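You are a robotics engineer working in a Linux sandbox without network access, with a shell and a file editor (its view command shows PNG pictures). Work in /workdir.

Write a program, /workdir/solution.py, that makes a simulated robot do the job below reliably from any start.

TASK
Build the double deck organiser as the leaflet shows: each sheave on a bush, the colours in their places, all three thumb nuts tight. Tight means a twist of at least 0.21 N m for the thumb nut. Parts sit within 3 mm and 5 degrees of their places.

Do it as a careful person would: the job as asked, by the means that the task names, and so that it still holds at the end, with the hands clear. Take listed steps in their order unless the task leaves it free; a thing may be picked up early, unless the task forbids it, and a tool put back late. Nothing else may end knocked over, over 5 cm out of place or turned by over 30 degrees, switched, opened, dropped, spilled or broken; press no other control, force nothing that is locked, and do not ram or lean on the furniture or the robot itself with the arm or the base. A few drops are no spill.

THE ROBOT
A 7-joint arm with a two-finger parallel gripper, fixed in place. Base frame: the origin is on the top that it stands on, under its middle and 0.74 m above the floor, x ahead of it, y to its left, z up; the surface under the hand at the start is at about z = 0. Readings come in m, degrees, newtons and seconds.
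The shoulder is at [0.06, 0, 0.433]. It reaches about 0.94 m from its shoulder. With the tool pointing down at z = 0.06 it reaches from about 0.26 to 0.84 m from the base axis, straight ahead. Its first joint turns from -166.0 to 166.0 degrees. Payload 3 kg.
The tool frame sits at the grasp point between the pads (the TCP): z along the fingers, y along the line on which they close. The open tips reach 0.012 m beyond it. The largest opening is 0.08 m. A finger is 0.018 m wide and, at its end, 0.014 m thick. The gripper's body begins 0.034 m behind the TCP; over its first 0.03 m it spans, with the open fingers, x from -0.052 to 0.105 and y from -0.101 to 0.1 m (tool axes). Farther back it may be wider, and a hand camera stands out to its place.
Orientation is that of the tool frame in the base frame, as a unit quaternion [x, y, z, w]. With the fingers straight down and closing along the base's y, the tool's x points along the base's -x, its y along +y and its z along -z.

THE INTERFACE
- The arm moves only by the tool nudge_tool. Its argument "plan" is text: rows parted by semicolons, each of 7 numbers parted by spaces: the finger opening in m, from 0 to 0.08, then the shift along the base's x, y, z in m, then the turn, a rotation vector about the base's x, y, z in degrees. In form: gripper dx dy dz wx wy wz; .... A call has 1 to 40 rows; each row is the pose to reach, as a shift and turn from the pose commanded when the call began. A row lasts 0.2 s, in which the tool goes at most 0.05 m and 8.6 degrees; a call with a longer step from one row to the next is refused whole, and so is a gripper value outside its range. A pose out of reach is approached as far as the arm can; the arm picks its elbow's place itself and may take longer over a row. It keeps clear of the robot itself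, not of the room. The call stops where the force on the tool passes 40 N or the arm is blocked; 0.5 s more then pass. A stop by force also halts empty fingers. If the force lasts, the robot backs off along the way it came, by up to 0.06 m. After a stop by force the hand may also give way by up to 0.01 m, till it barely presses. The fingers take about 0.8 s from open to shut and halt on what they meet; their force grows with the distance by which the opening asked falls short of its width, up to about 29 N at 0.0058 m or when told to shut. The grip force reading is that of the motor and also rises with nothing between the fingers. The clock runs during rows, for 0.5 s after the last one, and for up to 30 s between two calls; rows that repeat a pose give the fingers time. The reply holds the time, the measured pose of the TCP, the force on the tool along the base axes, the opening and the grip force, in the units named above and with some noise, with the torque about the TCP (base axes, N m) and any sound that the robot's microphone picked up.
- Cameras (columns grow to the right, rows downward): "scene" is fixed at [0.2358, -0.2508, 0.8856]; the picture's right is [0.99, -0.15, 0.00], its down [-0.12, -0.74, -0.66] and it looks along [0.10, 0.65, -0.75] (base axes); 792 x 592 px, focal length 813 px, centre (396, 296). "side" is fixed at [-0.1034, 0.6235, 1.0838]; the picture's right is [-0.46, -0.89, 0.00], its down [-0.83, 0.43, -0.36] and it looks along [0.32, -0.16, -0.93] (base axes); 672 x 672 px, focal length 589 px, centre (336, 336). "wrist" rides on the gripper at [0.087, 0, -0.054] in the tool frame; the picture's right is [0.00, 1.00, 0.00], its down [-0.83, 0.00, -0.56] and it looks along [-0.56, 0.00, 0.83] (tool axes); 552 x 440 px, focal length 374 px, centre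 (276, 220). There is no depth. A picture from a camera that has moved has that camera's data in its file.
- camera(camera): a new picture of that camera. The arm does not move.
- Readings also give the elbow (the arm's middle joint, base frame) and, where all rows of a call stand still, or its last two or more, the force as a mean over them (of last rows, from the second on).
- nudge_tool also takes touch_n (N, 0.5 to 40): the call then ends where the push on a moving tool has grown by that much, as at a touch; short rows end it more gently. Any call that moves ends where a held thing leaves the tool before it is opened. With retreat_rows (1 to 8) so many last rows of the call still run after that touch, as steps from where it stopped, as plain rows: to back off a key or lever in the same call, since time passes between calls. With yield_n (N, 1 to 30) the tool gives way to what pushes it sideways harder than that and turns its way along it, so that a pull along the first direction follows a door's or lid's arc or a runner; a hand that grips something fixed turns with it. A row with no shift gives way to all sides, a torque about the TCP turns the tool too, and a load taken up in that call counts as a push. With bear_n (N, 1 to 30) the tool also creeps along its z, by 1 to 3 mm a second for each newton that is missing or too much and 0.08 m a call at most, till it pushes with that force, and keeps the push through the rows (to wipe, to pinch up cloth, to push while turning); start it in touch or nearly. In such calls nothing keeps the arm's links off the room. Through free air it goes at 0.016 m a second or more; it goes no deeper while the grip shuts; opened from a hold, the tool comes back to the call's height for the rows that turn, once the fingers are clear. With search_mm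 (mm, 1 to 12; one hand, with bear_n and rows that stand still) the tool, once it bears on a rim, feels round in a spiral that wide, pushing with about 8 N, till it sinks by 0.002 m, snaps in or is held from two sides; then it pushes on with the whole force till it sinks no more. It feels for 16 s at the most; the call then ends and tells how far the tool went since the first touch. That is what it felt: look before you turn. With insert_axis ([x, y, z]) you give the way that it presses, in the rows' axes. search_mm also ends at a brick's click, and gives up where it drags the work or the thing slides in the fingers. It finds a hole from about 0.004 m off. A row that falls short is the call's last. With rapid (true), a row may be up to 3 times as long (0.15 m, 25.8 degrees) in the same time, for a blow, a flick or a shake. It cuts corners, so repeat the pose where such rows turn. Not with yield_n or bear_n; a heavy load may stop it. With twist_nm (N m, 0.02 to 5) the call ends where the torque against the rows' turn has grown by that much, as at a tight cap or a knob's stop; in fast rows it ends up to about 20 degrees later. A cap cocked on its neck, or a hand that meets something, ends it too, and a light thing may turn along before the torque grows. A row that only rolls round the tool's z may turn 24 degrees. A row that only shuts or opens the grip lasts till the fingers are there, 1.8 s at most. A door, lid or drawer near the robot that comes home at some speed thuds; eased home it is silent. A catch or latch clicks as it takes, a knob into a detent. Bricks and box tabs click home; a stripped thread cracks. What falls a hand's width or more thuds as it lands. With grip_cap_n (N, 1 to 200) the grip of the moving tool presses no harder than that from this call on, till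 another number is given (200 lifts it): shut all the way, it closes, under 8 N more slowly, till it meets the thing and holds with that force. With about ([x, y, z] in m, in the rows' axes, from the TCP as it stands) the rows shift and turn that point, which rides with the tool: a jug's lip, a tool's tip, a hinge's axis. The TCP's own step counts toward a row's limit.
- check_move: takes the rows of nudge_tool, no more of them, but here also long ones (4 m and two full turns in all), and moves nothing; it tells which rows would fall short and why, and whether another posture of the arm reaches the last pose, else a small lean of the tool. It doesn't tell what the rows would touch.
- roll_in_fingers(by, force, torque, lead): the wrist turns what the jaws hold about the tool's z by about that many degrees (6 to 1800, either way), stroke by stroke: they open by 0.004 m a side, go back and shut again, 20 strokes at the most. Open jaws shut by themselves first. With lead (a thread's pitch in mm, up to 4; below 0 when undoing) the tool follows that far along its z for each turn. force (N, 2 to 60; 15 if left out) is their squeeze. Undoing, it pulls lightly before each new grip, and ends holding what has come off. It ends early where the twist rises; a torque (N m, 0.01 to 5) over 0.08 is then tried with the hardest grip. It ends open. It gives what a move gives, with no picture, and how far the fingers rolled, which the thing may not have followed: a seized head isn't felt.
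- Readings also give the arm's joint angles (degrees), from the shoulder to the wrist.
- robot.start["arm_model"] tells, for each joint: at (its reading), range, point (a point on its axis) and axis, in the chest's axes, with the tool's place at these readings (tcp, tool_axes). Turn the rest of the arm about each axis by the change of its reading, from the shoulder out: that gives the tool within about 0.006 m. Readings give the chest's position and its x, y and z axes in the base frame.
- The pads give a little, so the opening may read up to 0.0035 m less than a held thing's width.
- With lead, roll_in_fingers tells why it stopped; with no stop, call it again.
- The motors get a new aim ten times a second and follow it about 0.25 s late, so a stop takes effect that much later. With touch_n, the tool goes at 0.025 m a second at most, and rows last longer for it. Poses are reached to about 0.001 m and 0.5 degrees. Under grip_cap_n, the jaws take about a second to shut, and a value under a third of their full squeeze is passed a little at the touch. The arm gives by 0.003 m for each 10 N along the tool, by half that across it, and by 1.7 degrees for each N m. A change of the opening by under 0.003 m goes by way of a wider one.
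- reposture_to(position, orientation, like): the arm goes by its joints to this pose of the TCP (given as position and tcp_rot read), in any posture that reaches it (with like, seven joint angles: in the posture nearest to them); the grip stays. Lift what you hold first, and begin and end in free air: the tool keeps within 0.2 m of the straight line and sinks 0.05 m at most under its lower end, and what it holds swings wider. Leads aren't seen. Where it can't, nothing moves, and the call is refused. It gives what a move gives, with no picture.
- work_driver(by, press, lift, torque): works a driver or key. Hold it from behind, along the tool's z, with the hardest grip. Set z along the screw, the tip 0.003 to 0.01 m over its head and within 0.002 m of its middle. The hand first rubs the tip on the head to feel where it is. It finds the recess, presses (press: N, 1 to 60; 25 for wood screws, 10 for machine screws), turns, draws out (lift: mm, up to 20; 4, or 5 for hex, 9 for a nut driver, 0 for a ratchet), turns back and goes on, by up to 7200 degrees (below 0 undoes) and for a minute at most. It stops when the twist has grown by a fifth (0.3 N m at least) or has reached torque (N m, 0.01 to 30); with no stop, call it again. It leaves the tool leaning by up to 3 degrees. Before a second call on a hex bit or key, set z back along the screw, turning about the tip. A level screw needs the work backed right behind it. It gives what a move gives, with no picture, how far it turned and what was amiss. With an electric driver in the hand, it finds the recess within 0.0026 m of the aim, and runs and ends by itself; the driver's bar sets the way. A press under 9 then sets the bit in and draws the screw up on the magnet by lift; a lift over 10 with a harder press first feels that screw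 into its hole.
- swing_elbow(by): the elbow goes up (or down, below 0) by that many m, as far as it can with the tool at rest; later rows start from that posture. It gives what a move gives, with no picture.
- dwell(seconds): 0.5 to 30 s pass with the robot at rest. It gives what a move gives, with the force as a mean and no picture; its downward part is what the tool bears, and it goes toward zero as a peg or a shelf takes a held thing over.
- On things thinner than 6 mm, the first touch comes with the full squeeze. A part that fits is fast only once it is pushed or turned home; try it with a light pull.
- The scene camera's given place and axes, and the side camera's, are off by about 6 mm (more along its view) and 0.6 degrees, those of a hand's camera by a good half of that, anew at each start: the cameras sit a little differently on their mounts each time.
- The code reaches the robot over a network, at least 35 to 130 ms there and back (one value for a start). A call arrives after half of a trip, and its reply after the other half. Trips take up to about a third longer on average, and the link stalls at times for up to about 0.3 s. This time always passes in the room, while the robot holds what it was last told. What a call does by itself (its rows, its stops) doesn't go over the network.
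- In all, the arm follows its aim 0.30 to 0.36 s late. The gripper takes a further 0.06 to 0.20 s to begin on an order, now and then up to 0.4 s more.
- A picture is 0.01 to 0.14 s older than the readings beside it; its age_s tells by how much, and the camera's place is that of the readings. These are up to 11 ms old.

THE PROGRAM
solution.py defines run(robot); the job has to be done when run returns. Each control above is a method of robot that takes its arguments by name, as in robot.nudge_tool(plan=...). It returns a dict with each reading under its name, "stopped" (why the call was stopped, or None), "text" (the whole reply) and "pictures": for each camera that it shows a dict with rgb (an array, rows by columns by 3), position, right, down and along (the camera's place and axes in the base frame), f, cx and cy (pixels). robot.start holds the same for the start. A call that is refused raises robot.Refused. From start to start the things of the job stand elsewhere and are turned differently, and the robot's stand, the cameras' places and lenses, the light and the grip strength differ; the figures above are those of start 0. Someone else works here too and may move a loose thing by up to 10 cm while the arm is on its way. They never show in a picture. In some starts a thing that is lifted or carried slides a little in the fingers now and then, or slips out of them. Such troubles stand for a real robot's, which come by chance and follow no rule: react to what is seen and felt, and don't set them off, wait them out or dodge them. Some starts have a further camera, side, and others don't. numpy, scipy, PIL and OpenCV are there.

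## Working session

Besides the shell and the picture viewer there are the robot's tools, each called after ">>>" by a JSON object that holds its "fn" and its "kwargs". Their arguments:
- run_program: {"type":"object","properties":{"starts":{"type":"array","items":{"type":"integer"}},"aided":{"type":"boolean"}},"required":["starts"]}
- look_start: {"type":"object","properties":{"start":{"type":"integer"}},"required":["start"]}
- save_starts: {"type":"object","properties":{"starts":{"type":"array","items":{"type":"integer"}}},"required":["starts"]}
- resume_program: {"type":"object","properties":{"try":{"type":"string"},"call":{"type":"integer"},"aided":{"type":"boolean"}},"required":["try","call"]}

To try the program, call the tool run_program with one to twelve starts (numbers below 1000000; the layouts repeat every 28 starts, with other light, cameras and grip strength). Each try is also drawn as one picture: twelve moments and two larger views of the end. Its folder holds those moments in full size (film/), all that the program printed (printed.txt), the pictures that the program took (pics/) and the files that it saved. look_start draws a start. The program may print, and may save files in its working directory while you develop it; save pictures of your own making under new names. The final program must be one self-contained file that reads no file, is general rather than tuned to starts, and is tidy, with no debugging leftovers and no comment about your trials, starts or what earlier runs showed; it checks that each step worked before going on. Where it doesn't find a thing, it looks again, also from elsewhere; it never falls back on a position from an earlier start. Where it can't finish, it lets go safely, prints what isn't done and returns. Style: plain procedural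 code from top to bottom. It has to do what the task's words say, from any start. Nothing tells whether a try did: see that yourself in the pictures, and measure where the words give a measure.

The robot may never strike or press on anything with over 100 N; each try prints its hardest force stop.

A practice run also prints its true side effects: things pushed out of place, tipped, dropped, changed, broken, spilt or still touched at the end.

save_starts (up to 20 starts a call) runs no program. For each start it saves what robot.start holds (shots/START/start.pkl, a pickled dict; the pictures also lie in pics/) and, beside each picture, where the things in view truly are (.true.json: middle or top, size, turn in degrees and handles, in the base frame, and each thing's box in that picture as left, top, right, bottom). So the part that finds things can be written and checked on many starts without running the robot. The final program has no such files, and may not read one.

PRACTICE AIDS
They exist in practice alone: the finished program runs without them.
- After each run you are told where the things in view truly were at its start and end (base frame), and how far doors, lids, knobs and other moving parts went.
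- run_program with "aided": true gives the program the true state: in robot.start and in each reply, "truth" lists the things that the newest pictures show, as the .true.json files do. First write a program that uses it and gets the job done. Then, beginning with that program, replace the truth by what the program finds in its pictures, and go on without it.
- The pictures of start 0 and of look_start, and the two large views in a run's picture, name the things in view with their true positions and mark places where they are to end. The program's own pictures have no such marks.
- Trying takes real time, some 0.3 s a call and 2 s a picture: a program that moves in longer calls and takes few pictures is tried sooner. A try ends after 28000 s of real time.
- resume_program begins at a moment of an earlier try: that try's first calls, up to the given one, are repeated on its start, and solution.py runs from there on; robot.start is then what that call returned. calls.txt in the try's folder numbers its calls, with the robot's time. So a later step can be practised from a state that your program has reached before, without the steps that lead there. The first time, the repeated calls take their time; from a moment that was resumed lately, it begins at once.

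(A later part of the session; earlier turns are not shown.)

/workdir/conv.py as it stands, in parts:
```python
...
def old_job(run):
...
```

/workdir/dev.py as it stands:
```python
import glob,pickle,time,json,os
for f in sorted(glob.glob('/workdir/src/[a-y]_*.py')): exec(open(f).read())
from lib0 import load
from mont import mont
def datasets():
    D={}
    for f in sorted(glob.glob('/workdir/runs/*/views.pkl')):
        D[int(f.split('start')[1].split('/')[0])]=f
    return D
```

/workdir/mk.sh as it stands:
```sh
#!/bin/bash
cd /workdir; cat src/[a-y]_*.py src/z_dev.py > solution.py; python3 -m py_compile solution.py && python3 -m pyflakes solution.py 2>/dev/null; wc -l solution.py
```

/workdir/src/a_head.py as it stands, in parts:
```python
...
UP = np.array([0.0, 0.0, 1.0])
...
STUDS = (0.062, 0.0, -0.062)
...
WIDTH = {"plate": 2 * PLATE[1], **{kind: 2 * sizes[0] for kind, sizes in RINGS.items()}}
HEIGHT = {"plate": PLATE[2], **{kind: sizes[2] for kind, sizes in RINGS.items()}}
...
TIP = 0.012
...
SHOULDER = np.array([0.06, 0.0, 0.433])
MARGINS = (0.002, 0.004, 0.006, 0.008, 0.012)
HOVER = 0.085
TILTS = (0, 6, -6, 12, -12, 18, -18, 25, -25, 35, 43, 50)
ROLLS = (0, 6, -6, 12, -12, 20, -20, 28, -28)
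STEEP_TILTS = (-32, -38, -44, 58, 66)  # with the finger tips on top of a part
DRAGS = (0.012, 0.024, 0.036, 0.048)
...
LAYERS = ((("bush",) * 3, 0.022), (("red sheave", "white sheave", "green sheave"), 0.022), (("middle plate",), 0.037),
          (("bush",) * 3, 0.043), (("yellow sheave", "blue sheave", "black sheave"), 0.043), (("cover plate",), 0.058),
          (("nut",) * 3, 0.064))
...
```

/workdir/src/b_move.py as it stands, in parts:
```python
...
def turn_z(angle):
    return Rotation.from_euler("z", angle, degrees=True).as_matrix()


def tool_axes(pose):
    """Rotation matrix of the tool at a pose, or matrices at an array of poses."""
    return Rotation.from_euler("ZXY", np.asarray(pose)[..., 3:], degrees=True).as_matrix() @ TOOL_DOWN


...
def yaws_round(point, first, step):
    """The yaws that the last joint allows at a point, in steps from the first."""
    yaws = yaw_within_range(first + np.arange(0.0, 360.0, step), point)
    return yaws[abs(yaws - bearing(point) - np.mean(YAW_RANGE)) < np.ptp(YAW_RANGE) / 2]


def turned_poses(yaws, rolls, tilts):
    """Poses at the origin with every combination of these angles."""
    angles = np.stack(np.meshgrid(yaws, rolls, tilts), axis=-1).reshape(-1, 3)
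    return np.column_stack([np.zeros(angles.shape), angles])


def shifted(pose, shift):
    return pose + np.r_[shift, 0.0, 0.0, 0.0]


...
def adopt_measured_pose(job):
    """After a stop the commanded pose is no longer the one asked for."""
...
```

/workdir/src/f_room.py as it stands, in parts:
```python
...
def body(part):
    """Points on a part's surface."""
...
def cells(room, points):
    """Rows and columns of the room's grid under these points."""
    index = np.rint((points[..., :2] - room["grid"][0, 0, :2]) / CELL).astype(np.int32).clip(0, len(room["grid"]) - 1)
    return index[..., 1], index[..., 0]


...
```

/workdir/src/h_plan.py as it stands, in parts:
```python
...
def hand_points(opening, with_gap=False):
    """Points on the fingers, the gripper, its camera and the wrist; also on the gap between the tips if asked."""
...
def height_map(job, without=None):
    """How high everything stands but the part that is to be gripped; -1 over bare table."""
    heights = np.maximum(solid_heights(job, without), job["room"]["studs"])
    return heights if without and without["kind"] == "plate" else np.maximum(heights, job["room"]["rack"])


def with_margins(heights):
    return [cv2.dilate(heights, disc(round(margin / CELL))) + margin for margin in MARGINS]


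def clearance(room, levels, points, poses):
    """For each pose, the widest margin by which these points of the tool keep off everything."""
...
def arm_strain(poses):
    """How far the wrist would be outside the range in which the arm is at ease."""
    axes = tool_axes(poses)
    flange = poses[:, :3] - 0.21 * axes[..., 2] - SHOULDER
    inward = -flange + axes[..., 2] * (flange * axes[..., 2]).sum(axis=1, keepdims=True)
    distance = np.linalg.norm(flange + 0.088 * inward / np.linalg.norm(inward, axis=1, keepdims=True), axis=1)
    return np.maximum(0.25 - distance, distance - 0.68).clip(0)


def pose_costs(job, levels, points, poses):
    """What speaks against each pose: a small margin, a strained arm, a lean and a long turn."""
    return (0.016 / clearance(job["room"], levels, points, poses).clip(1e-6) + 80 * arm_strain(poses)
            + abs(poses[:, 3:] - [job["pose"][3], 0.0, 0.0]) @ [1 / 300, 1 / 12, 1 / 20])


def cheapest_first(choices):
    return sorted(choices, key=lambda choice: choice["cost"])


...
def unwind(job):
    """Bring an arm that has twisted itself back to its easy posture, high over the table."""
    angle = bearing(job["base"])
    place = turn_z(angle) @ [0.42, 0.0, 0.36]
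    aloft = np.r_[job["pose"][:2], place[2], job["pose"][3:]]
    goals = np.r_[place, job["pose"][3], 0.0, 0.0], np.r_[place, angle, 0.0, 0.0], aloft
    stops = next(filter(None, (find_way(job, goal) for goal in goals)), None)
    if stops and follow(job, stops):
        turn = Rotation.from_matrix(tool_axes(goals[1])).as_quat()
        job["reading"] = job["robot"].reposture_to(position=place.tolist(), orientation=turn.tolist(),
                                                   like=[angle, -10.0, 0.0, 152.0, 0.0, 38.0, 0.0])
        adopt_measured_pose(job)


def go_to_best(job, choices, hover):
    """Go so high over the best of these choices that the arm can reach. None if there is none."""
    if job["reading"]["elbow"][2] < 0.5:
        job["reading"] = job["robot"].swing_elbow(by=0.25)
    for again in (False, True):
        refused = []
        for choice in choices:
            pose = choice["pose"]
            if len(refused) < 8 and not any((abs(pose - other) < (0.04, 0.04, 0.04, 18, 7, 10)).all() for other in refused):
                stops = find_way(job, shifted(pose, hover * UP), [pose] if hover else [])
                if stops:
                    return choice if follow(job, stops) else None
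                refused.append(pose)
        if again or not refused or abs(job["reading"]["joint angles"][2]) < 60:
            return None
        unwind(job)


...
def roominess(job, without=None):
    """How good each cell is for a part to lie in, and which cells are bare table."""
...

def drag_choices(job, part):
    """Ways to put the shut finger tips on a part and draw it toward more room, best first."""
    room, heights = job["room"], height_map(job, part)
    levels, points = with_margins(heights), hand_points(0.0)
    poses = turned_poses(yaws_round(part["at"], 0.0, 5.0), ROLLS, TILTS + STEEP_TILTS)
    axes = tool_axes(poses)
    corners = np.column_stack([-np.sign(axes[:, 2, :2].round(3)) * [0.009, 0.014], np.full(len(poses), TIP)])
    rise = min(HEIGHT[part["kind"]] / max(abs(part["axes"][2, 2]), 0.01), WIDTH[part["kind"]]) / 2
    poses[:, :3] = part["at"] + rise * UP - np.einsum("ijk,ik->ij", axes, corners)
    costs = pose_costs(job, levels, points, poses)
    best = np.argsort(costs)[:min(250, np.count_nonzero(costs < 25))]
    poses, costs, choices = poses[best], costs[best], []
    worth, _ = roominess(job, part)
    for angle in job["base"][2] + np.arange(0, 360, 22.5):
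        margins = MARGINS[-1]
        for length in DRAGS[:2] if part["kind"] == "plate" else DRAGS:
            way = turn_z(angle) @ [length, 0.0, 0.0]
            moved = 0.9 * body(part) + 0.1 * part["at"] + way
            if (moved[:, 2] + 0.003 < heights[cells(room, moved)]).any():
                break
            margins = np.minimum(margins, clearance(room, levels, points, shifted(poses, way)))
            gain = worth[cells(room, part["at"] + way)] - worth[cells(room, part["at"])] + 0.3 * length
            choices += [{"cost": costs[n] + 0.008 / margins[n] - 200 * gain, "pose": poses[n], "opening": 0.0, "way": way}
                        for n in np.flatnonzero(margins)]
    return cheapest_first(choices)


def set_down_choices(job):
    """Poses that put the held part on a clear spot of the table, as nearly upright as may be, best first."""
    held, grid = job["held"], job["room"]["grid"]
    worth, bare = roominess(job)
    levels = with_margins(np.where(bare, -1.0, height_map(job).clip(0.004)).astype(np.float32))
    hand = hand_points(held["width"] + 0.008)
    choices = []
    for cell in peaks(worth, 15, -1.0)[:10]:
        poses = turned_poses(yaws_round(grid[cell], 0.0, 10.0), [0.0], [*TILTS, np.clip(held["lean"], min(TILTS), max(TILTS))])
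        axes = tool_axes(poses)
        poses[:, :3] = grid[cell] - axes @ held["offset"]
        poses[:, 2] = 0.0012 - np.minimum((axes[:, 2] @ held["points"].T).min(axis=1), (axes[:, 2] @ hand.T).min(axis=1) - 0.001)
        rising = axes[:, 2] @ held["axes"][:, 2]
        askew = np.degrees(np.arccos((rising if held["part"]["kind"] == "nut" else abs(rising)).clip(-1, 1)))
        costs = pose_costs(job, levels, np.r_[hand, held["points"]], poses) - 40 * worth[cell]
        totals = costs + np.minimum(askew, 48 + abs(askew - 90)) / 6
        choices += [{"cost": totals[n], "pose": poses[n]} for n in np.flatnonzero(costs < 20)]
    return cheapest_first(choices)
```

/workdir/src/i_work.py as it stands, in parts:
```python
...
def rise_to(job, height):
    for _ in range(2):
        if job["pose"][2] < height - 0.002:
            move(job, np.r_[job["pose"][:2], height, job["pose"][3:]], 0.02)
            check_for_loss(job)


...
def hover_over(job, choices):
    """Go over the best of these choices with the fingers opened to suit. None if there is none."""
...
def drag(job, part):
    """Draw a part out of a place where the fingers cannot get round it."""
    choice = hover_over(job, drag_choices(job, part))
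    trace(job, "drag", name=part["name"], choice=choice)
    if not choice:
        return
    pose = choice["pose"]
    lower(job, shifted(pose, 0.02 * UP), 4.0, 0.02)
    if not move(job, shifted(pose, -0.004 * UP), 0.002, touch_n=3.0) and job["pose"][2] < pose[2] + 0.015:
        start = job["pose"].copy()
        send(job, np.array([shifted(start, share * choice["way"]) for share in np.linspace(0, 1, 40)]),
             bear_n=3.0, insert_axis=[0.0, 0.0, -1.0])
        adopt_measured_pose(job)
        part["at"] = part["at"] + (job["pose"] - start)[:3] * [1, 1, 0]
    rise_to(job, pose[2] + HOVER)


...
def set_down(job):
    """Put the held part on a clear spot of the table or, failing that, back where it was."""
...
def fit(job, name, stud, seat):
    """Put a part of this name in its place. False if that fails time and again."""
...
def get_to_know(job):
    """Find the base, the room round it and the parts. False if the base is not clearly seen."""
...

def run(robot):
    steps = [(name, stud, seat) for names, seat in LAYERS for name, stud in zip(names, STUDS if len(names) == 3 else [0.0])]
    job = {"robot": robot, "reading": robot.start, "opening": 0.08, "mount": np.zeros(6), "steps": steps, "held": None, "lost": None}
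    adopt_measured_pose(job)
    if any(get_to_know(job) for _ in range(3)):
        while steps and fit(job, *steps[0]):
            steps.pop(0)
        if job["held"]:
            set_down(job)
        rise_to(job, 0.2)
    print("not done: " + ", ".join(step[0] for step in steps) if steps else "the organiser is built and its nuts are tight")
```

View /workdir/runs/020_start26/pics/000_side.png

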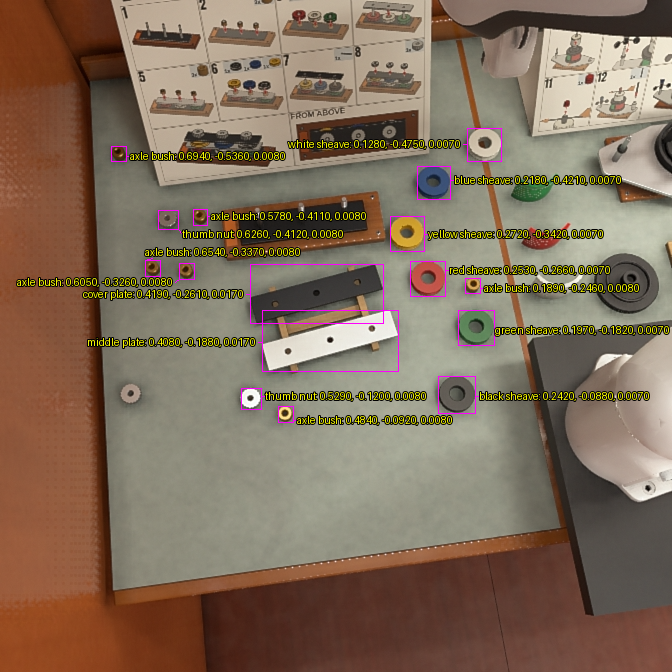

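View /workdir/runs/020_start26/pics/000_scene.png

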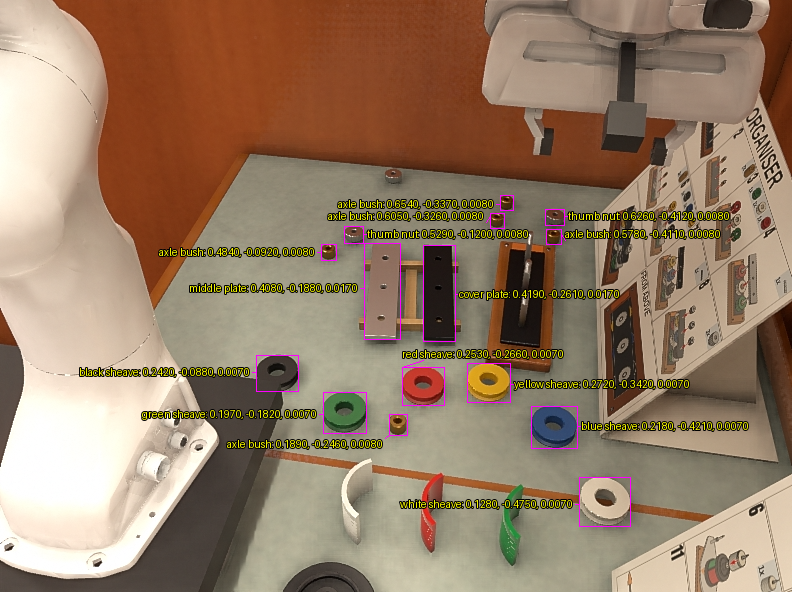

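```bash
cd /workdir && cat > u7.py <<'E'
from conv import *
def wrist(poses):
    axes = tool_axes(poses); flange = poses[:, :3] - 0.21 * axes[..., 2] - SHOULDER
    inward = -flange + axes[..., 2] * (flange * axes[..., 2]).sum(axis=1, keepdims=True)
    return np.linalg.norm(flange + 0.088 * inward / np.linalg.norm(inward, axis=1, keepdims=True), axis=1)
for run,at in (('runs/016_start26',[.694,-.536]),('runs/017_start4',[.513,.686])):
    job=old_job(run); part=min(job['parts'],key=lambda p:np.linalg.norm(p['at'][:2]-at))
    room=job['room']; heights=height_map(job,part); levels=with_margins(heights)
    r,c=cells(room,part['at']); print(job['base'],part['at'],'wall',room['beyond'][r,c])
    print(np.round(1e3*heights[r-40:r+41:8,c-50:c+51:5]).astype(int))
    for opening in (0,0.08):
        points=hand_points(opening)
        poses = turned_poses(yaws_round(part["at"], 0.0, 5.0), (0,3,-3,6,-6,9,-9,12,-12,16,-16,20,-20,24,-24,28,-28,35,-35,45,-45), (0,3,-3,6,-6,9,-9,12,-12,15,-15,18,-18,25,-25,35,43,50)+STEEP_TILTS)
        axes = tool_axes(poses)
        corners = np.column_stack([-np.sign(axes[:, 2, :2].round(3)) * [0.009, 0.014+opening/2], np.full(len(poses), TIP)])
        poses[:, :3] = part["at"] + 0.0075 * UP - np.einsum("ijk,ik->ij", axes, corners)
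        W=wrist(poses); g=W<.76; poses,W=poses[g],W[g]
        m=clearance(room,levels,points,poses); g=m>0
        o=np.argsort(W[g])
        print(opening,g.sum(),[(round(w,3),x,p[3:].astype(int).tolist()) for w,x,p in list(zip(W[g][o].tolist(),m[g][o].tolist(),poses[g][o]))[:14]])
E
time python3 u7.py
```

```text
[ 0.425 -0.374  0.025] [ 0.693 -0.535  0.007] wall -0.0450733
[[  252   252   252   252   252 -1000 -1000 -1000 -1000 -1000 -1000 -1000 -1000 -1000 -1000 -1000  9000  9000  9000  9000  9000]
 [  224   224   224   224   224 -1000 -1000 -1000 -1000 -1000 -1000 -1000 -1000 -1000 -1000 -1000  9000  9000  9000  9000  9000]
 [  197   197   197   197   197 -1000 -1000 -1000 -1000 -1000 -1000 -1000 -1000 -1000 -1000 -1000  9000  9000  9000  9000  9000]
 [  169   169   169   169   169 -1000 -1000 -1000 -1000 -1000 -1000 -1000 -1000 -1000 -1000 -1000  9000  9000  9000  9000  9000]
 [  142   142   142   142   142 -1000 -1000 -1000 -1000 -1000 -1000 -1000 -1000 -1000 -1000 -1000  9000  9000  9000  9000  9000]
 [  114   114   114   114   114 -1000 -1000 -1000 -1000 -1000 -1000 -1000 -1000 -1000 -1000 -1000  9000  9000  9000  9000  9000]
 [   87    87    87    87    87 -1000 -1000 -1000 -1000 -1000 -1000 -1000 -1000 -1000 -1000 -1000  9000  9000  9000  9000  9000]
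 [   59    59    59    59    59 -1000 -1000 -1000 -1000 -1000 -1000 -1000 -1000 -1000 -1000 -1000  9000  9000  9000  9000  9000]
 [   32    32    32    32    32 -1000 -1000 -1000 -1000 -1000 -1000 -1000 -1000 -1000 -1000 -1000  9000  9000  9000  9000  9000]
 [    4     4     4     4     4 -1000 -1000 -1000 -1000 -1000 -1000 -1000 -1000 -1000 -1000 -1000  9000  9000  9000  9000  9000]
 [-1000 -1000 -1000 -1000 -1000 -1000 -1000 -1000 -1000 -1000 -1000 -1000 -1000 -1000 -1000 -1000  9000  9000  9000  9000  9000]]
0 0 []
0.08 6 [(0.723, 0.004, [0, 3, -9]), (0.728, 0.002, [0, 6, -9]), (0.73, 0.002, [0, 3, -6]), (0.736, 0.002, [0, 6, -6]), (0.736, 0.002, [4, 3, 0]), (0.742, 0.002, [0, 9, -6])]
[ 0.375  0.425 89.999] [0.513 0.686 0.007] wall -0.05419399
[[-1000 -1000 -1000 -1000 -1000 -1000     8    26    43    60    78    95   112   130   147   164   182   199   216   234   251]
 [-1000 -1000 -1000 -1000 -1000 -1000     9    26    43    61    78    95   113   130   147   164   182   199   216   234   251]
 [-1000 -1000 -1000 -1000 -1000 -1000     9    26    43    61    78    95   113   130   147   165   182   199   217   234   251]
 [-1000 -1000 -1000 -1000 -1000 -1000 -1000 -1000 -1000 -1000 -1000 -1000 -1000 -1000 -1000 -1000 -1000 -1000 -1000 -1000 -1000]
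 [-1000 -1000 -1000 -1000 -1000 -1000 -1000 -1000 -1000 -1000 -1000 -1000 -1000 -1000 -1000 -1000 -1000 -1000 -1000 -1000 -1000]
 [-1000 -1000 -1000 -1000 -1000 -1000 -1000 -1000 -1000 -1000 -1000 -1000 -1000 -1000 -1000 -1000 -1000 -1000 -1000 -1000 -1000]
 [-1000 -1000 -1000 -1000 -1000 -1000 -1000 -1000 -1000 -1000 -1000 -1000 -1000 -1000 -1000 -1000 -1000 -1000 -1000 -1000 -1000]
 [-1000 -1000 -1000 -1000 -1000 -1000 -1000 -1000 -1000 -1000 -1000 -1000 -1000 -1000 -1000 -1000 -1000 -1000 -1000 -1000 -1000]
 [-1000 -1000 -1000 -1000 -1000 -1000 -1000 -1000 -1000 -1000 -1000 -1000 -1000 -1000 -1000 -1000 -1000 -1000 -1000 -1000 -1000]
 [-1000 -1000 -1000 -1000 -1000 -1000 -1000 -1000 -1000 -1000 -1000 -1000 -1000 -1000 -1000 -1000 -1000 -1000 -1000 -1000 -1000]
 [ 9000  9000  9000  9000  9000  9000  9000  9000  9000  9000  9000  9000  9000  9000  9000  9000  9000  9000  9000  9000  9000]]
0 29 [(0.714, 0.002, [85, -35, -9]), (0.716, 0.004, [95, -35, 3]), (0.716, 0.002, [95, -35, 0]), (0.717, 0.002, [100, -35, 6]), (0.717, 0.002, [105, -35, 9]), (0.72, 0.006, [80, -35, -9]), (0.721, 0.006, [85, -35, -6]), (0.722, 0.002, [90, -35, 3]), (0.722, 0.006, [90, -35, 0]), (0.722, 0.004, [90, -35, -3]), (0.722, 0.004, [80, -28, -9]), (0.724, 0.002, [80, -24, -9]), (0.725, 0.002, [85, -28, -6]), (0.726, 0.004, [75, -35, -9])]
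0.08 113 [(0.709, 0.002, [100, 3, -12]), (0.71, 0.002, [80, -45, -12]), (0.712, 0.002, [85, -45, -9]), (0.714, 0.004, [95, -45, 3]), (0.715, 0.002, [100, 6, -12]), (0.716, 0.004, [75, -45, -12]), (0.716, 0.002, [100, -45, 6]), (0.716, 0.006, [100, 3, -9]), (0.717, 0.002, [105, -45, 9]), (0.717, 0.006, [80, -45, -9]), (0.718, 0.006, [95, 3, -9]), (0.719, 0.004, [85, -45, -6]), (0.72, 0.004, [90, 3, -9]), (0.72, 0.002, [90, -45, 3])]
real	0m12.338s
user	0m11.984s
sys	0m0.530s
```

```bash
cd /workdir && cat > u7.py <<'E'
from conv import *
def wrist(poses):
    axes = tool_axes(poses); flange = poses[:, :3] - 0.21 * axes[..., 2] - SHOULDER
    inward = -flange + axes[..., 2] * (flange * axes[..., 2]).sum(axis=1, keepdims=True)
    return np.linalg.norm(flange + 0.088 * inward / np.linalg.norm(inward, axis=1, keepdims=True), axis=1)
for run,at in (('runs/016_start26',[.694,-.536]),('runs/017_start4',[.513,.686])):
    job=old_job(run); part=min(job['parts'],key=lambda p:np.linalg.norm(p['at'][:2]-at))
    room=job['room']; heights=height_map(job,part); levels=with_margins(heights)
    for opening,side in ((0.08,1),(0.08,-1)):
        points=hand_points(opening)
        poses = turned_poses(yaws_round(part["at"], 0.0, 5.0), ROLLS, TILTS+STEEP_TILTS)
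        axes = tool_axes(poses)
        corners = np.column_stack([-np.sign(axes[:, 2, :2].round(3)) * [0.009, 0.007]+[0,side*(opening/2+.007)], np.full(len(poses), TIP)])
        poses[:, :3] = part["at"] + 0.0075 * UP - np.einsum("ijk,ik->ij", axes, corners)
        W=wrist(poses); g=W<.76; poses,W=poses[g],W[g]
        m=clearance(room,levels,points,poses); g=m>0
        o=np.argsort(W[g])
        print(opening,side,g.sum(),[(round(w,3),x,p[3:].astype(int).tolist()) for w,x,p in list(zip(W[g][o].tolist(),m[g][o].tolist(),poses[g][o]))[:14]])
E
time python3 u7.py; grep -h "check" runs/01[67]*/log.txt | sed 's/^ *[0-9]* //' | cut -c1-200 | sort | uniq -c | sort -rn | head -8
```

```text
0.08 1 0 []
0.08 -1 1 [(0.736, 0.002, [0, 6, -6])]
0.08 1 0 []
0.08 -1 41 [(0.706, 0.002, [95, -6, -12]), (0.708, 0.002, [90, -6, -12]), (0.715, 0.002, [100, 6, -12]), (0.716, 0.002, [100, -6, -6]), (0.719, 0.006, [95, -6, -6]), (0.722, 0.004, [100, 0, -6]), (0.722, 0.008, [90, -6, -6]), (0.723, 0.004, [100, -6, 0]), (0.724, 0.008, [95, 0, -6]), (0.726, 0.004, [85, -6, -6]), (0.727, 0.008, [90, 0, -6]), (0.727, 0.012, [95, -6, 0]), (0.727, 0.004, [105, -6, 6]), (0.728, 0.002, [105, 6, -6])]
    100 check would fall short: row 3, 4, 5 (row 3: the arm would meet the robot's body; short by 0.08 m and 0.0 degrees; another posture of the arm reaches the last pose)
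     60 check would fall short: row 6, 7, 8 (row 6: the arm would meet the robot's body; short by 0.073 m and 0.0 degrees; another posture of the arm reaches the last pose)
     60 check would fall short: row 5, 6, 7 (row 5: the arm would meet the robot's body; short by 0.077 m and 0.0 degrees; another posture of the arm reaches the last pose)
     60 check would fall short: row 5, 6, 7 (row 5: the arm would meet the robot's body; short by 0.075 m and 0.0 degrees; another posture of the arm reaches the last pose)
     40 check would fall short: row 9, 10, 11 (row 9: joint 2, 4 at its end (1 is at the shoulder); short by 0.13 m and 0.0 degrees; another posture of the arm reaches the la
     40 check would fall short: row 8, 9, 10 (row 8: the arm would meet the robot's body; short by 0.138 m and 0.0 degrees; another posture of the arm reaches the last pose)
     40 check would fall short: row 6, 7, 8 (row 6: the arm would meet the robot's body; short by 0.076 m and 0.0 degrees; another posture of the arm reaches the last pose)
     40 check would fall short: row 5, 6, 7 (row 5: the arm would meet the robot's body; short by 0.078 m and 0.0 degrees; another posture of the arm reaches the last pose)
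real	0m3.852s
user	0m3.778s
sys	0m0.212s
```

```bash
cd /workdir && cat > u8.py <<'E'
from conv import *
def wrist(poses):
    axes = tool_axes(poses); flange = poses[:, :3] - 0.21 * axes[..., 2] - SHOULDER
    inward = -flange + axes[..., 2] * (flange * axes[..., 2]).sum(axis=1, keepdims=True)
    return np.linalg.norm(flange + 0.088 * inward / np.linalg.norm(inward, axis=1, keepdims=True), axis=1)
run,at='runs/016_start26',[.694,-.536]
job=old_job(run); part=min(job['parts'],key=lambda p:np.linalg.norm(p['at'][:2]-at))
room=job['room']; heights=height_map(job,part); levels=with_margins(heights)
points=hand_points(0.08); side=-1
for ang in ([0,-6,-9],[0,-6,-6],[0,0,-9],[0,-6,-12],[5,-6,-6],[-5,-6,-9],[10,-6,-9]):
    poses=np.array([[0,0,0,*ang]],float); axes = tool_axes(poses)
    corners = np.column_stack([-np.sign(axes[:, 2, :2].round(3)) * [0.009, 0.007]+[0,side*(.047)], np.full(len(poses), TIP)])
    poses[:, :3] = part["at"] + 0.0075 * UP - np.einsum("ijk,ik->ij", axes, corners)
    w=points@axes[0].T+poses[0,:3]; d=levels[0][cells(room,w)]-w[:,2]; bad=d>0
    print(ang,wrist(poses),w[:,2].min(),bad.sum()); 
    if bad.any():
        o=np.argsort(-d)[:min(3,bad.sum())]; print(np.c_[points[o],w[o]-part['at'],d[o]])
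r,c=cells(room,part['at'])
print(np.round(1e3*heights[r:r+101:8,c-50:c+31:4]).astype(int).clip(-1,999))
E
time python3 u8.py
```

```text
[0, -6, -9] [0.717] 0.004965267526305269 6
[[ 0.097 -0.016 -0.049 -0.096  0.029  0.051  0.013]
 [ 0.092 -0.016 -0.052 -0.092  0.029  0.055  0.009]
 [ 0.101 -0.016 -0.054 -0.101  0.029  0.056  0.008]]
[0, -6, -6] [0.724] 0.004965267526305266 2
[[ 0.097 -0.016 -0.049 -0.094  0.029  0.056  0.008]
 [ 0.092 -0.016 -0.052 -0.089  0.03   0.06   0.001]]
[0, 0, -9] [0.722] 0.014999999999999998 3
[[ 0.097 -0.016 -0.049 -0.096  0.031  0.054  0.007]
 [ 0.092 -0.016 -0.052 -0.092  0.031  0.058  0.003]
 [ 0.101 -0.016 -0.054 -0.101  0.031  0.059  0.002]]
[0, -6, -12] [0.711] 0.004965267526305266 13
[[ 0.097 -0.016 -0.049 -0.099  0.028  0.046  0.018]
 [ 0.092 -0.016 -0.052 -0.094  0.029  0.05   0.014]
 [ 0.101 -0.016 -0.054 -0.104  0.029  0.051  0.013]]
[5, -6, -6] [0.72] 0.004965267526305266 15
[[ 0.097 -0.016 -0.049 -0.096  0.021  0.056  0.022]
 [ 0.101 -0.016 -0.054 -0.1    0.021  0.061  0.016]
 [ 0.092 -0.016 -0.052 -0.091  0.022  0.06   0.015]]
[-5, -6, -9] [0.72] 0.004965267526305266 4
[[-0.052  0.016 -0.045  0.057  0.058  0.067  8.927]
 [-0.052  0.008 -0.045  0.056  0.05   0.068  8.927]
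 [-0.052  0.    -0.045  0.055  0.042  0.069  8.926]]
[10, -6, -9] [0.712] 0.004965267526305266 51
[[ 0.097 -0.016 -0.049 -0.1    0.012  0.051  0.041]
 [ 0.101 -0.016 -0.054 -0.105  0.011  0.056  0.039]
 [ 0.092 -0.016 -0.052 -0.096  0.013  0.055  0.036]]
[[114 114 114 114 114 114  -1  -1  -1  -1  -1  -1  -1  -1  -1  -1  -1  -1  -1  -1 999]
 [ 87  87  87  87  87  87  -1  -1  -1  -1  -1  -1  -1  -1  -1  -1  -1  -1  -1  -1 999]
 [ 59  59  59  59  59  59  -1  -1  -1  -1  -1  -1  -1  -1  -1  -1  -1  -1  -1  -1 999]
 [ 32  32  32  32  32  32  -1  -1  -1  -1  -1  -1  -1  -1  -1  -1  -1  -1  -1  -1 999]
 [  4   4   4   4   4   4  -1  -1  -1  -1  -1  -1  -1  -1  -1  -1  -1  -1  -1  -1 999]
 [ -1  -1  -1  -1  -1  -1  -1  -1  -1  -1  -1  -1  -1  -1  -1  -1  -1  -1  -1  -1 999]
 [ -1  -1  -1  -1  -1  -1  -1  -1  -1  -1  -1  -1  -1  -1  -1  -1  -1  -1  -1  -1 999]
 [ -1  -1  -1  15  15  15  -1  -1  -1  -1  -1  -1  -1  -1  -1  -1  -1  -1  -1  -1 999]
 [ -1  -1  -1  15  15  15  -1  -1  -1  -1  -1  -1  -1  -1  -1  -1  -1  -1  -1  -1 999]
 [ -1  -1  -1  -1  -1  -1  -1  -1  -1  -1  -1  -1  -1  -1  -1  -1  -1  -1  -1  -1 999]
 [ -1  -1  -1  -1  -1  -1  -1  -1  -1  -1  -1  -1  -1  -1  -1  -1  -1  -1  -1  -1 999]
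 [ -1  -1  -1  -1  -1  -1  -1  -1  -1  -1  -1  -1  -1  -1  -1  -1  -1  -1  -1  -1 999]
 [ -1  -1  -1  -1  -1  -1  -1  15  15  -1  -1  -1  -1  -1  -1  -1  -1  -1  -1  -1 999]]
real	0m1.143s
user	0m1.211s
sys	0m0.130s
```

```bash
cd /workdir && python3 - <<'E'
import re
p='src/h_plan.py'; s=open(p).read()
s=s.replace('''    """How far the wrist would be outside the range in which the arm is at ease."""''','''    """How far the wrist would be outside the range in which the arm is at ease; much more where it is out of reach."""''')
s=s.replace('''    return np.maximum(0.25 - distance, distance - 0.68).clip(0)
''','''    return np.maximum(0.25 - distance, distance - 0.68).clip(0) + 30 * (distance - ARM_LENGTH).clip(0)
''')
old=s[s.index('def drag_choices'):s.index('def set_down_choices')]
new='''def drag_choices(job, part, opening, side):
    """Ways to put a finger tip, or both shut, on a part and draw it toward more room."""
    room, heights = job["room"], height_map(job, part)
    levels, points = with_margins(heights), hand_points(opening)
    poses = turned_poses(yaws_round(part["at"], 0.0, 5.0), ROLLS, TILTS + STEEP_TILTS)
    axes = tool_axes(poses)
    corners = np.column_stack([-np.sign(axes[:, 2, :2].round(3)) * [0.009, 0.007 if side else 0.014], np.full(len(poses), TIP)])
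    corners[:, 1] += side * (opening / 2 + 0.007)
    rise = min(HEIGHT[part["kind"]] / max(abs(part["axes"][2, 2]), 0.01), WIDTH[part["kind"]]) / 2
    poses[:, :3] = part["at"] + rise * UP - np.einsum("ijk,ik->ij", axes, corners)
    poses = poses[arm_strain(poses) < 0.3]
    costs = pose_costs(job, levels, points, poses)
    best = np.argsort(costs)[:min(150, np.count_nonzero(costs < 25))]
    poses, costs, choices = poses[best], costs[best] + abs(side), []
    worth, _ = roominess(job, part)
    for angle in job["base"][2] + np.arange(0, 360, 22.5):
        margins = MARGINS[-1]
        for length in DRAGS[:2] if part["kind"] == "plate" else DRAGS:
            way = turn_z(angle) @ [length, 0.0, 0.0]
            moved = 0.9 * body(part) + 0.1 * part["at"] + way
            if (moved[:, 2] + 0.003 < heights[cells(room, moved)]).any():
                break
            margins = np.minimum(margins, clearance(room, levels, points, shifted(poses, way)))
            gain = worth[cells(room, part["at"] + way)] - worth[cells(room, part["at"])] + 0.3 * length
            choices += [{"cost": costs[n] + 0.008 / margins[n] - 200 * gain, "pose": poses[n], "opening": opening, "way": way}
                        for n in np.flatnonzero(margins)]
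    return choices


'''
s=s.replace(old,new)
open(p,'w').write(s)
p='src/i_work.py'; s=open(p).read()
s=s.replace('''    choice = hover_over(job, drag_choices(job, part))
''','''    choices = [choice for fingers in ((0.0, 0), (0.08, 1), (0.08, -1)) for choice in drag_choices(job, part, *fingers)]
    choice = hover_over(job, cheapest_first(choices))
''')
open(p,'w').write(s)
p='src/a_head.py'; s=open(p).read()
s=s.replace('''MARGINS =''','''ARM_LENGTH = 0.714  # from the shoulder to the wrist
MARGINS =''')
open(p,'w').write(s)
E
grep -n "hover_over" -A8 src/i_work.py | head -30
```

```text
233:def hover_over(job, choices):
234-    """Go over the best of these choices with the fingers opened to suit. None if there is none."""
235-    if choices and choices[0]["opening"] < job["opening"] - 0.0005:
236-        set_fingers(job, choices[0]["opening"])
237-    choice = go_to_best(job, choices, HOVER)
238-    if choice and abs(job["opening"] - choice["opening"]) > 0.0005:
239-        set_fingers(job, choice["opening"])
240-    return choice
241-
--
245:    return hover_over(job, plain) or hover_over(job, grip_choices(job, part, True))
246-
247-
248-def drag(job, part):
249-    """Draw a part out of a place where the fingers cannot get round it."""
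250-    choices = [choice for fingers in ((0.0, 0), (0.08, 1), (0.08, -1)) for choice in drag_choices(job, part, *fingers)]
251:    choice = hover_over(job, cheapest_first(choices))
252-    trace(job, "drag", name=part["name"], choice=choice)
253-    if not choice:
254-        return
255-    pose = choice["pose"]
256-    lower(job, shifted(pose, 0.02 * UP), 4.0, 0.02)
257-    if not move(job, shifted(pose, -0.004 * UP), 0.002, touch_n=3.0) and job["pose"][2] < pose[2] + 0.015:
258-        start = job["pose"].copy()
259-        send(job, np.array([shifted(start, share * choice["way"]) for share in np.linspace(0, 1, 40)]),
```

```bash
cd /workdir && python3 - <<'E'
p='src/h_plan.py'; s=open(p).read()
old=s[s.index('        turn = Rotation.from_matrix(tool_axes(goals[1])).as_quat()'):s.index('def go_to_best')]
new='''        try:
            job["reading"] = job["robot"].reposture_to(
                position=place.tolist(), orientation=Rotation.from_matrix(tool_axes(goals[1])).as_quat().tolist(),
                like=[angle, -10.0, 0.0, 152.0, 0.0, 38.0, 0.0])
            adopt_measured_pose(job)
        except job["robot"].Refused:
            print("the arm keeps its posture")


'''
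s=s.replace(old,new); open(p,'w').write(s)
p='src/i_work.py'; s=open(p).read()
s=s[:s.index('def run(robot):')]+'''def build(job):
    if any(get_to_know(job) for _ in range(3)):
        while job["steps"] and fit(job, *job["steps"][0]):
            job["steps"].pop(0)


def leave(job):
    if job["held"]:
        set_down(job)
    rise_to(job, 0.2)


def run(robot):
    steps = [(name, stud, seat) for names, seat in LAYERS for name, stud in zip(names, STUDS if len(names) == 3 else [0.0])]
    job = {"robot": robot, "reading": robot.start, "opening": 0.08, "mount": np.zeros(6), "steps": steps, "held": None, "lost": None}
    adopt_measured_pose(job)
    for stage in (build, leave):
        try:
            stage(job)
        except robot.Refused as refusal:
            print("the robot refused a call:", refusal)
    print("not done: " + ", ".join(step[0] for step in steps) if steps else "the organiser is built and its nuts are tight")
'''
open(p,'w').write(s)
E
./mk.sh
```

```text
1935 solution.py
```

>>> {"fn": "run_program", "kwargs": {"starts": [2,4], "aided": true}}

```text
start 2: the program ran to its end; ended at 1302 s after 485 calls; force stops 0; side effects: none; picture: runs/021_start2/film.png
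truly, at the start (base frame, m): axle bush middle [0.345, 0.163, 0.008], turned 13.0 degrees; red sheave middle [0.418, 0.051, 0.007], turned 73.0 degrees; axle bush middle [0.528, -0.087, 0.008], turned -24.0 degrees; white sheave middle [0.416, -0.055, 0.007], turned -138.0 degrees; axle bush middle [0.734, 0.164, 0.008], turned 90.0 degrees; green sheave middle [0.242, 0.048, 0.007], turned -136.0 degrees; middle plate middle [0.484, 0.218, 0.017], turned -131.0 degrees; axle bush middle [0.673, 0.16, 0.008], turned 26.0 degrees; yellow sheave middle [0.319, 0.089, 0.007], turned -151.0 degrees; axle bush middle [0.656, 0.24, 0.008], turned 22.0 degrees; blue sheave middle [0.395, -0.23, 0.007], turned 38.0 degrees; axle bush middle [0.607, 0.151, 0.008], turned -43.0 degrees; black sheave middle [0.207, 0.138, 0.007], turned 43.0 degrees; cover plate middle [0.539, 0.169, 0.017], turned -131.0 degrees; thumb nut middle [0.651, 0.307, 0.008], turned 138.0 degrees; thumb nut middle [0.538, 0.407, 0.008], turned 151.0 degrees
truly, at the end (base frame, m): axle bush middle [0.522, -0.009, 0.05], turned 13.0 degrees; red sheave middle [0.61, 0.08, 0.029], turned 78.0 degrees; axle bush middle [0.566, 0.035, 0.029], turned 67.0 degrees; white sheave middle [0.566, 0.035, 0.029], turned -138.0 degrees; axle bush middle [0.61, 0.08, 0.05], turned 65.0 degrees; green sheave middle [0.522, -0.008, 0.029], turned -136.0 degrees; middle plate middle [0.566, 0.036, 0.04], turned -135.0 degrees; axle bush middle [0.522, -0.008, 0.029], turned 42.0 degrees; yellow sheave middle [0.61, 0.08, 0.05], turned -151.0 degrees; axle bush middle [0.566, 0.036, 0.05], turned 22.0 degrees; blue sheave middle [0.565, 0.035, 0.05], turned 142.0 degrees; axle bush middle [0.61, 0.08, 0.029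], turned -127.0 degrees; black sheave middle [0.522, -0.009, 0.05], turned -72.0 degrees; cover plate middle [0.565, 0.035, 0.061], turned -135.0 degrees; thumb nut middle [0.61, 0.079, 0.071], turned 112.0 degrees; thumb nut middle [0.522, -0.008, 0.071], turned 152.0 degrees
the organiser is built and its nuts are tight

start 4: the program ran to its end; ended at 2113 s after 1014 calls; force stops 0; side effects: none; picture: runs/021_start4/film.png
truly, at the start (base frame, m): axle bush middle [0.326, 0.633, 0.008], turned -56.0 degrees; red sheave middle [0.386, 0.255, 0.007], turned 141.0 degrees; axle bush middle [0.107, 0.48, 0.008], turned -169.0 degrees; white sheave middle [0.307, 0.184, 0.007], turned 1.0 degrees; axle bush middle [0.086, 0.672, 0.008], turned 142.0 degrees; green sheave middle [0.205, 0.159, 0.007], turned -86.0 degrees; middle plate middle [0.194, 0.427, 0.017], turned -93.0 degrees; axle bush middle [0.11, 0.424, 0.008], turned -47.0 degrees; yellow sheave middle [0.249, 0.258, 0.007], turned -63.0 degrees; axle bush middle [0.109, 0.622, 0.008], turned 114.0 degrees; blue sheave middle [0.058, 0.328, 0.007], turned 128.0 degrees; axle bush middle [0.367, 0.621, 0.008], turned -8.0 degrees; black sheave middle [0.177, 0.626, 0.007], turned -179.0 degrees; cover plate middle [0.268, 0.424, 0.017], turned -93.0 degrees; thumb nut middle [0.252, 0.671, 0.008], turned 52.0 degrees; thumb nut middle [0.277, 0.595, 0.008], turned 142.0 degrees
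truly, at the end (base frame, m): axle bush middle [0.375, 0.426, 0.03], turned -56.0 degrees; red sheave middle [0.376, 0.487, 0.029], turned 180.0 degrees; axle bush middle [0.107, 0.48, 0.008], turned -169.0 degrees; white sheave middle [0.375, 0.425, 0.029], turned 156.0 degrees; axle bush middle [0.086, 0.672, 0.008], turned 142.0 degrees; green sheave middle [0.148, 0.128, 0.007], turned -82.0 degrees; middle plate middle [0.194, 0.427, 0.017], turned -93.0 degrees; axle bush middle [0.375, 0.363, 0.03], turned -8.0 degrees; yellow sheave middle [0.249, 0.258, 0.007], turned -63.0 degrees; axle bush middle [0.109, 0.622, 0.008], turned 114.0 degrees; blue sheave middle [0.058, 0.328, 0.007], turned 128.0 degrees; axle bush middle [0.375, 0.487, 0.03], turned -45.0 degrees; black sheave middle [0.177, 0.626, 0.007], turned -179.0 degrees; cover plate middle [0.268, 0.424, 0.017], turned -93.0 degrees; thumb nut middle [0.252, 0.671, 0.008], turned 52.0 degrees; thumb nut middle [0.277, 0.595, 0.008], turned 142.0 degrees
the red sheave left the fingers
the green sheave left the fingers
not done: green sheave, middle plate, bush, bush, bush, yellow sheave, blue sheave, black sheave, cover plate, nut, nut, nut
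```

```bash
cd /workdir; grep "^#" runs/021_start4/log.txt | cut -c1-260 | tail -60
```

```text
#55 inspect name=green sheave n=3 exp=(0.1497,0.1289,0.0070 t0 s0.60 err[2 1 0] T0) seen=-
#56 search name=green sheave place=[0.149 0.128 0.008] (0.1487,0.1293,0.0070 t0 s0.70 err[1 1 0] T0)
#57 search name=green sheave place=[0.149 0.128 0.008] (0.1491,0.1292,0.0070 t0 s0.62 err[1 1 0] T0)
#58 search name=green sheave place=[0.149 0.128 0.008] (0.1484,0.1294,0.0070 t0 s0.71 err[0 1 0] T0)
#59 search name=green sheave place=[0.349 0.128 0.008] (0.1493,0.1284,0.0070 t0 s0.65 err[1 0 0] T0)
#60 search name=green sheave place=[0.349 0.128 0.008] (0.1487,0.1286,0.0070 t0 s0.76 err[1 1 0] T0)
#61 search name=green sheave place=[ 0.149 -0.072  0.008] (0.1497,0.1293,0.0070 t0 s0.58 err[2 1 0] T0)
#62 search name=green sheave place=[ 0.149 -0.072  0.008] (0.1488,0.1295,0.0070 t0 s0.62 err[1 1 0] T0) (0.1567,0.1167,0.0076 t50 s0.51 err[  9 -11   1] T0)
#63 inspect name=green sheave n=3 exp=(0.1567,0.1167,0.0076 t50 s0.51 err[  9 -11   1] T0) seen=(0.1489,0.1280,0.0070 t0 s0.65 err[1 0 0] T0)
#64 drag name=green sheave choice=None
#65 inspect name=green sheave n=3 exp=(0.1489,0.1280,0.0070 t0 s0.65 err[1 0 0] T0) seen=-
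#66 search name=green sheave place=[0.149 0.128 0.008] (0.1496,0.1291,0.0070 t0 s0.65 err[2 1 0] T0)
#67 inspect name=green sheave n=3 exp=(0.1496,0.1291,0.0070 t0 s0.65 err[2 1 0] T0) seen=(0.1490,0.1287,0.0081 t18 s0.49 err[1 1 1] T0)
#68 drag name=green sheave choice=None
#69 inspect name=green sheave n=3 exp=(0.1490,0.1287,0.0081 t18 s0.49 err[1 1 1] T0) seen=(0.1488,0.1284,0.0078 t16 s0.49 err[1 0 1] T0)
#70 drag name=green sheave choice=None
#71 inspect name=green sheave n=3 exp=(0.1488,0.1284,0.0078 t16 s0.49 err[1 0 1] T0) seen=-
#72 search name=green sheave place=[0.149 0.128 0.008] (0.1496,0.1291,0.0070 t0 s0.49 err[2 1 0] T0)
#73 inspect name=green sheave n=3 exp=(0.1496,0.1291,0.0070 t0 s0.49 err[2 1 0] T0) seen=(0.1489,0.1284,0.0080 t18 s0.46 err[1 0 1] T0)
#74 drag name=green sheave choice=None
#75 inspect name=green sheave n=3 exp=(0.1489,0.1284,0.0080 t18 s0.46 err[1 0 1] T0) seen=-
#76 search name=green sheave place=[0.149 0.128 0.008] (0.1496,0.1287,0.0070 t0 s0.48 err[2 1 0] T0)
#77 inspect name=green sheave n=3 exp=(0.1496,0.1287,0.0070 t0 s0.48 err[2 1 0] T0) seen=(0.1499,0.1281,0.0067 t0 s0.52 err[2 0 0] T0)
#78 drag name=green sheave choice=None
#79 inspect name=green sheave n=3 exp=(0.1499,0.1281,0.0067 t0 s0.52 err[2 0 0] T0) seen=(0.1492,0.1286,0.0074 t12 s0.49 err[1 1 0] T0)
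#80 drag name=green sheave choice=None
#81 inspect name=green sheave n=3 exp=(0.1492,0.1286,0.0074 t12 s0.49 err[1 1 0] T0) seen=-
#82 search name=green sheave place=[0.149 0.129 0.008] (0.1497,0.1288,0.0070 t0 s0.46 err[2 1 0] T0)
#83 inspect name=green sheave n=3 exp=(0.1497,0.1288,0.0070 t0 s0.46 err[2 1 0] T0) seen=(0.1491,0.1284,0.0070 t0 s0.52 err[1 0 0] T0)
#84 drag name=green sheave choice=None
#85 inspect name=green sheave n=3 exp=(0.1491,0.1284,0.0070 t0 s0.52 err[1 0 0] T0) seen=-
#86 search name=green sheave place=[0.149 0.128 0.008] (0.1496,0.1290,0.0070 t0 s0.60 err[2 1 0] T0)
#87 inspect name=green sheave n=3 exp=(0.1496,0.1290,0.0070 t0 s0.60 err[2 1 0] T0) seen=(0.1489,0.1282,0.0073 t11 s0.50 err[1 0 0] T0)
#88 drag name=green sheave choice=None
#89 inspect name=green sheave n=3 exp=(0.1489,0.1282,0.0073 t11 s0.50 err[1 0 0] T0) seen=-
#90 search name=green sheave place=[0.149 0.128 0.008] (0.1493,0.1290,0.0070 t0 s0.63 err[1 1 0] T0)
#91 inspect name=green sheave n=3 exp=(0.1493,0.1290,0.0070 t0 s0.63 err[1 1 0] T0) seen=-
#92 search name=green sheave place=[0.149 0.128 0.008] (0.1483,0.1293,0.0070 t0 s0.72 err[0 1 0] T0)
#93 search name=green sheave place=[0.149 0.128 0.008] (0.1492,0.1290,0.0070 t0 s0.61 err[1 1 0] T0)
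#94 search name=green sheave place=[0.149 0.128 0.008] (0.1482,0.1291,0.0070 t0 s0.72 err[0 1 0] T0)
#95 search name=green sheave place=[0.349 0.128 0.008] (0.1495,0.1288,0.0070 t0 s0.65 err[2 1 0] T0)
#96 search name=green sheave place=[0.349 0.128 0.008] (0.1489,0.1290,0.0070 t0 s0.75 err[1 1 0] T0)
#97 search name=green sheave place=[ 0.149 -0.072  0.008] (0.1498,0.1293,0.0070 t0 s0.54 err[2 1 0] T0)
#98 search name=green sheave place=[ 0.149 -0.072  0.008] (0.1486,0.1293,0.0070 t0 s0.57 err[1 1 0] T0) (0.1568,0.1147,0.0076 t49 s0.49 err[  9 -13   1] T0) (0.1629,0.1078,0.0174 t49 s0.46 err[ 15 -20  10] T0)
#99 inspect name=green sheave n=3 exp=(0.1568,0.1147,0.0076 t49 s0.49 err[  9 -13   1] T0) seen=(0.1491,0.1281,0.0070 t0 s0.64 err[1 0 0] T0)
#100 drag name=green sheave choice=None
#101 inspect name=green sheave n=3 exp=(0.1491,0.1281,0.0070 t0 s0.64 err[1 0 0] T0) seen=-
#102 search name=green sheave place=[0.149 0.128 0.008] (0.1495,0.1289,0.0070 t0 s0.64 err[1 1 0] T0)
#103 inspect name=green sheave n=3 exp=(0.1495,0.1289,0.0070 t0 s0.64 err[1 1 0] T0) seen=-
#104 search name=green sheave place=[0.149 0.128 0.008] (0.1487,0.1291,0.0070 t0 s0.72 err[1 1 0] T0)
#105 search name=green sheave place=[0.149 0.128 0.008] (0.1495,0.1291,0.0070 t0 s0.62 err[1 1 0] T0)
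#106 search name=green sheave place=[0.149 0.128 0.008] (0.1487,0.1292,0.0070 t0 s0.71 err[1 1 0] T0)
#107 search name=green sheave place=[0.149 0.328 0.008] (0.1494,0.1294,0.0070 t0 s0.67 err[1 1 0] T0)
#108 search name=green sheave place=[0.149 0.328 0.008] (0.1489,0.1291,0.0070 t0 s0.75 err[1 1 0] T0) (0.1632,0.1510,0.0196 t64 s0.41 err[15 23 13] T0) (0.1583,0.1399,0.0074 t65 s0.39 err[10 12  0] T0)
#109 inspect name=green sheave n=3 exp=(0.1632,0.1510,0.0196 t64 s0.41 err[15 23 13] T0) seen=-
#110 inspect name=green sheave n=3 exp=(0.1583,0.1399,0.0074 t65 s0.39 err[10 12  0] T0) seen=-
#111 search name=green sheave place=[ 0.149 -0.072  0.008] (0.1499,0.1290,0.0070 t0 s0.55 err[2 1 0] T0)
#112 search name=green sheave place=[ 0.149 -0.072  0.008] (0.1489,0.1296,0.0070 t0 s0.59 err[1 2 0] T0) (0.1556,0.1172,0.0058 t49 s0.49 err[  8 -11  -1] T0) (0.1580,0.1046,0.0177 t49 s0.46 err[ 10 -23  11] T0)
#113 inspect name=green sheave n=3 exp=(0.1556,0.1172,0.0058 t49 s0.49 err[  8 -11  -1] T0) seen=(0.1491,0.1283,0.0070 t0 s0.54 err[1 0 0] T0)
#114 drag name=green sheave choice=None
```

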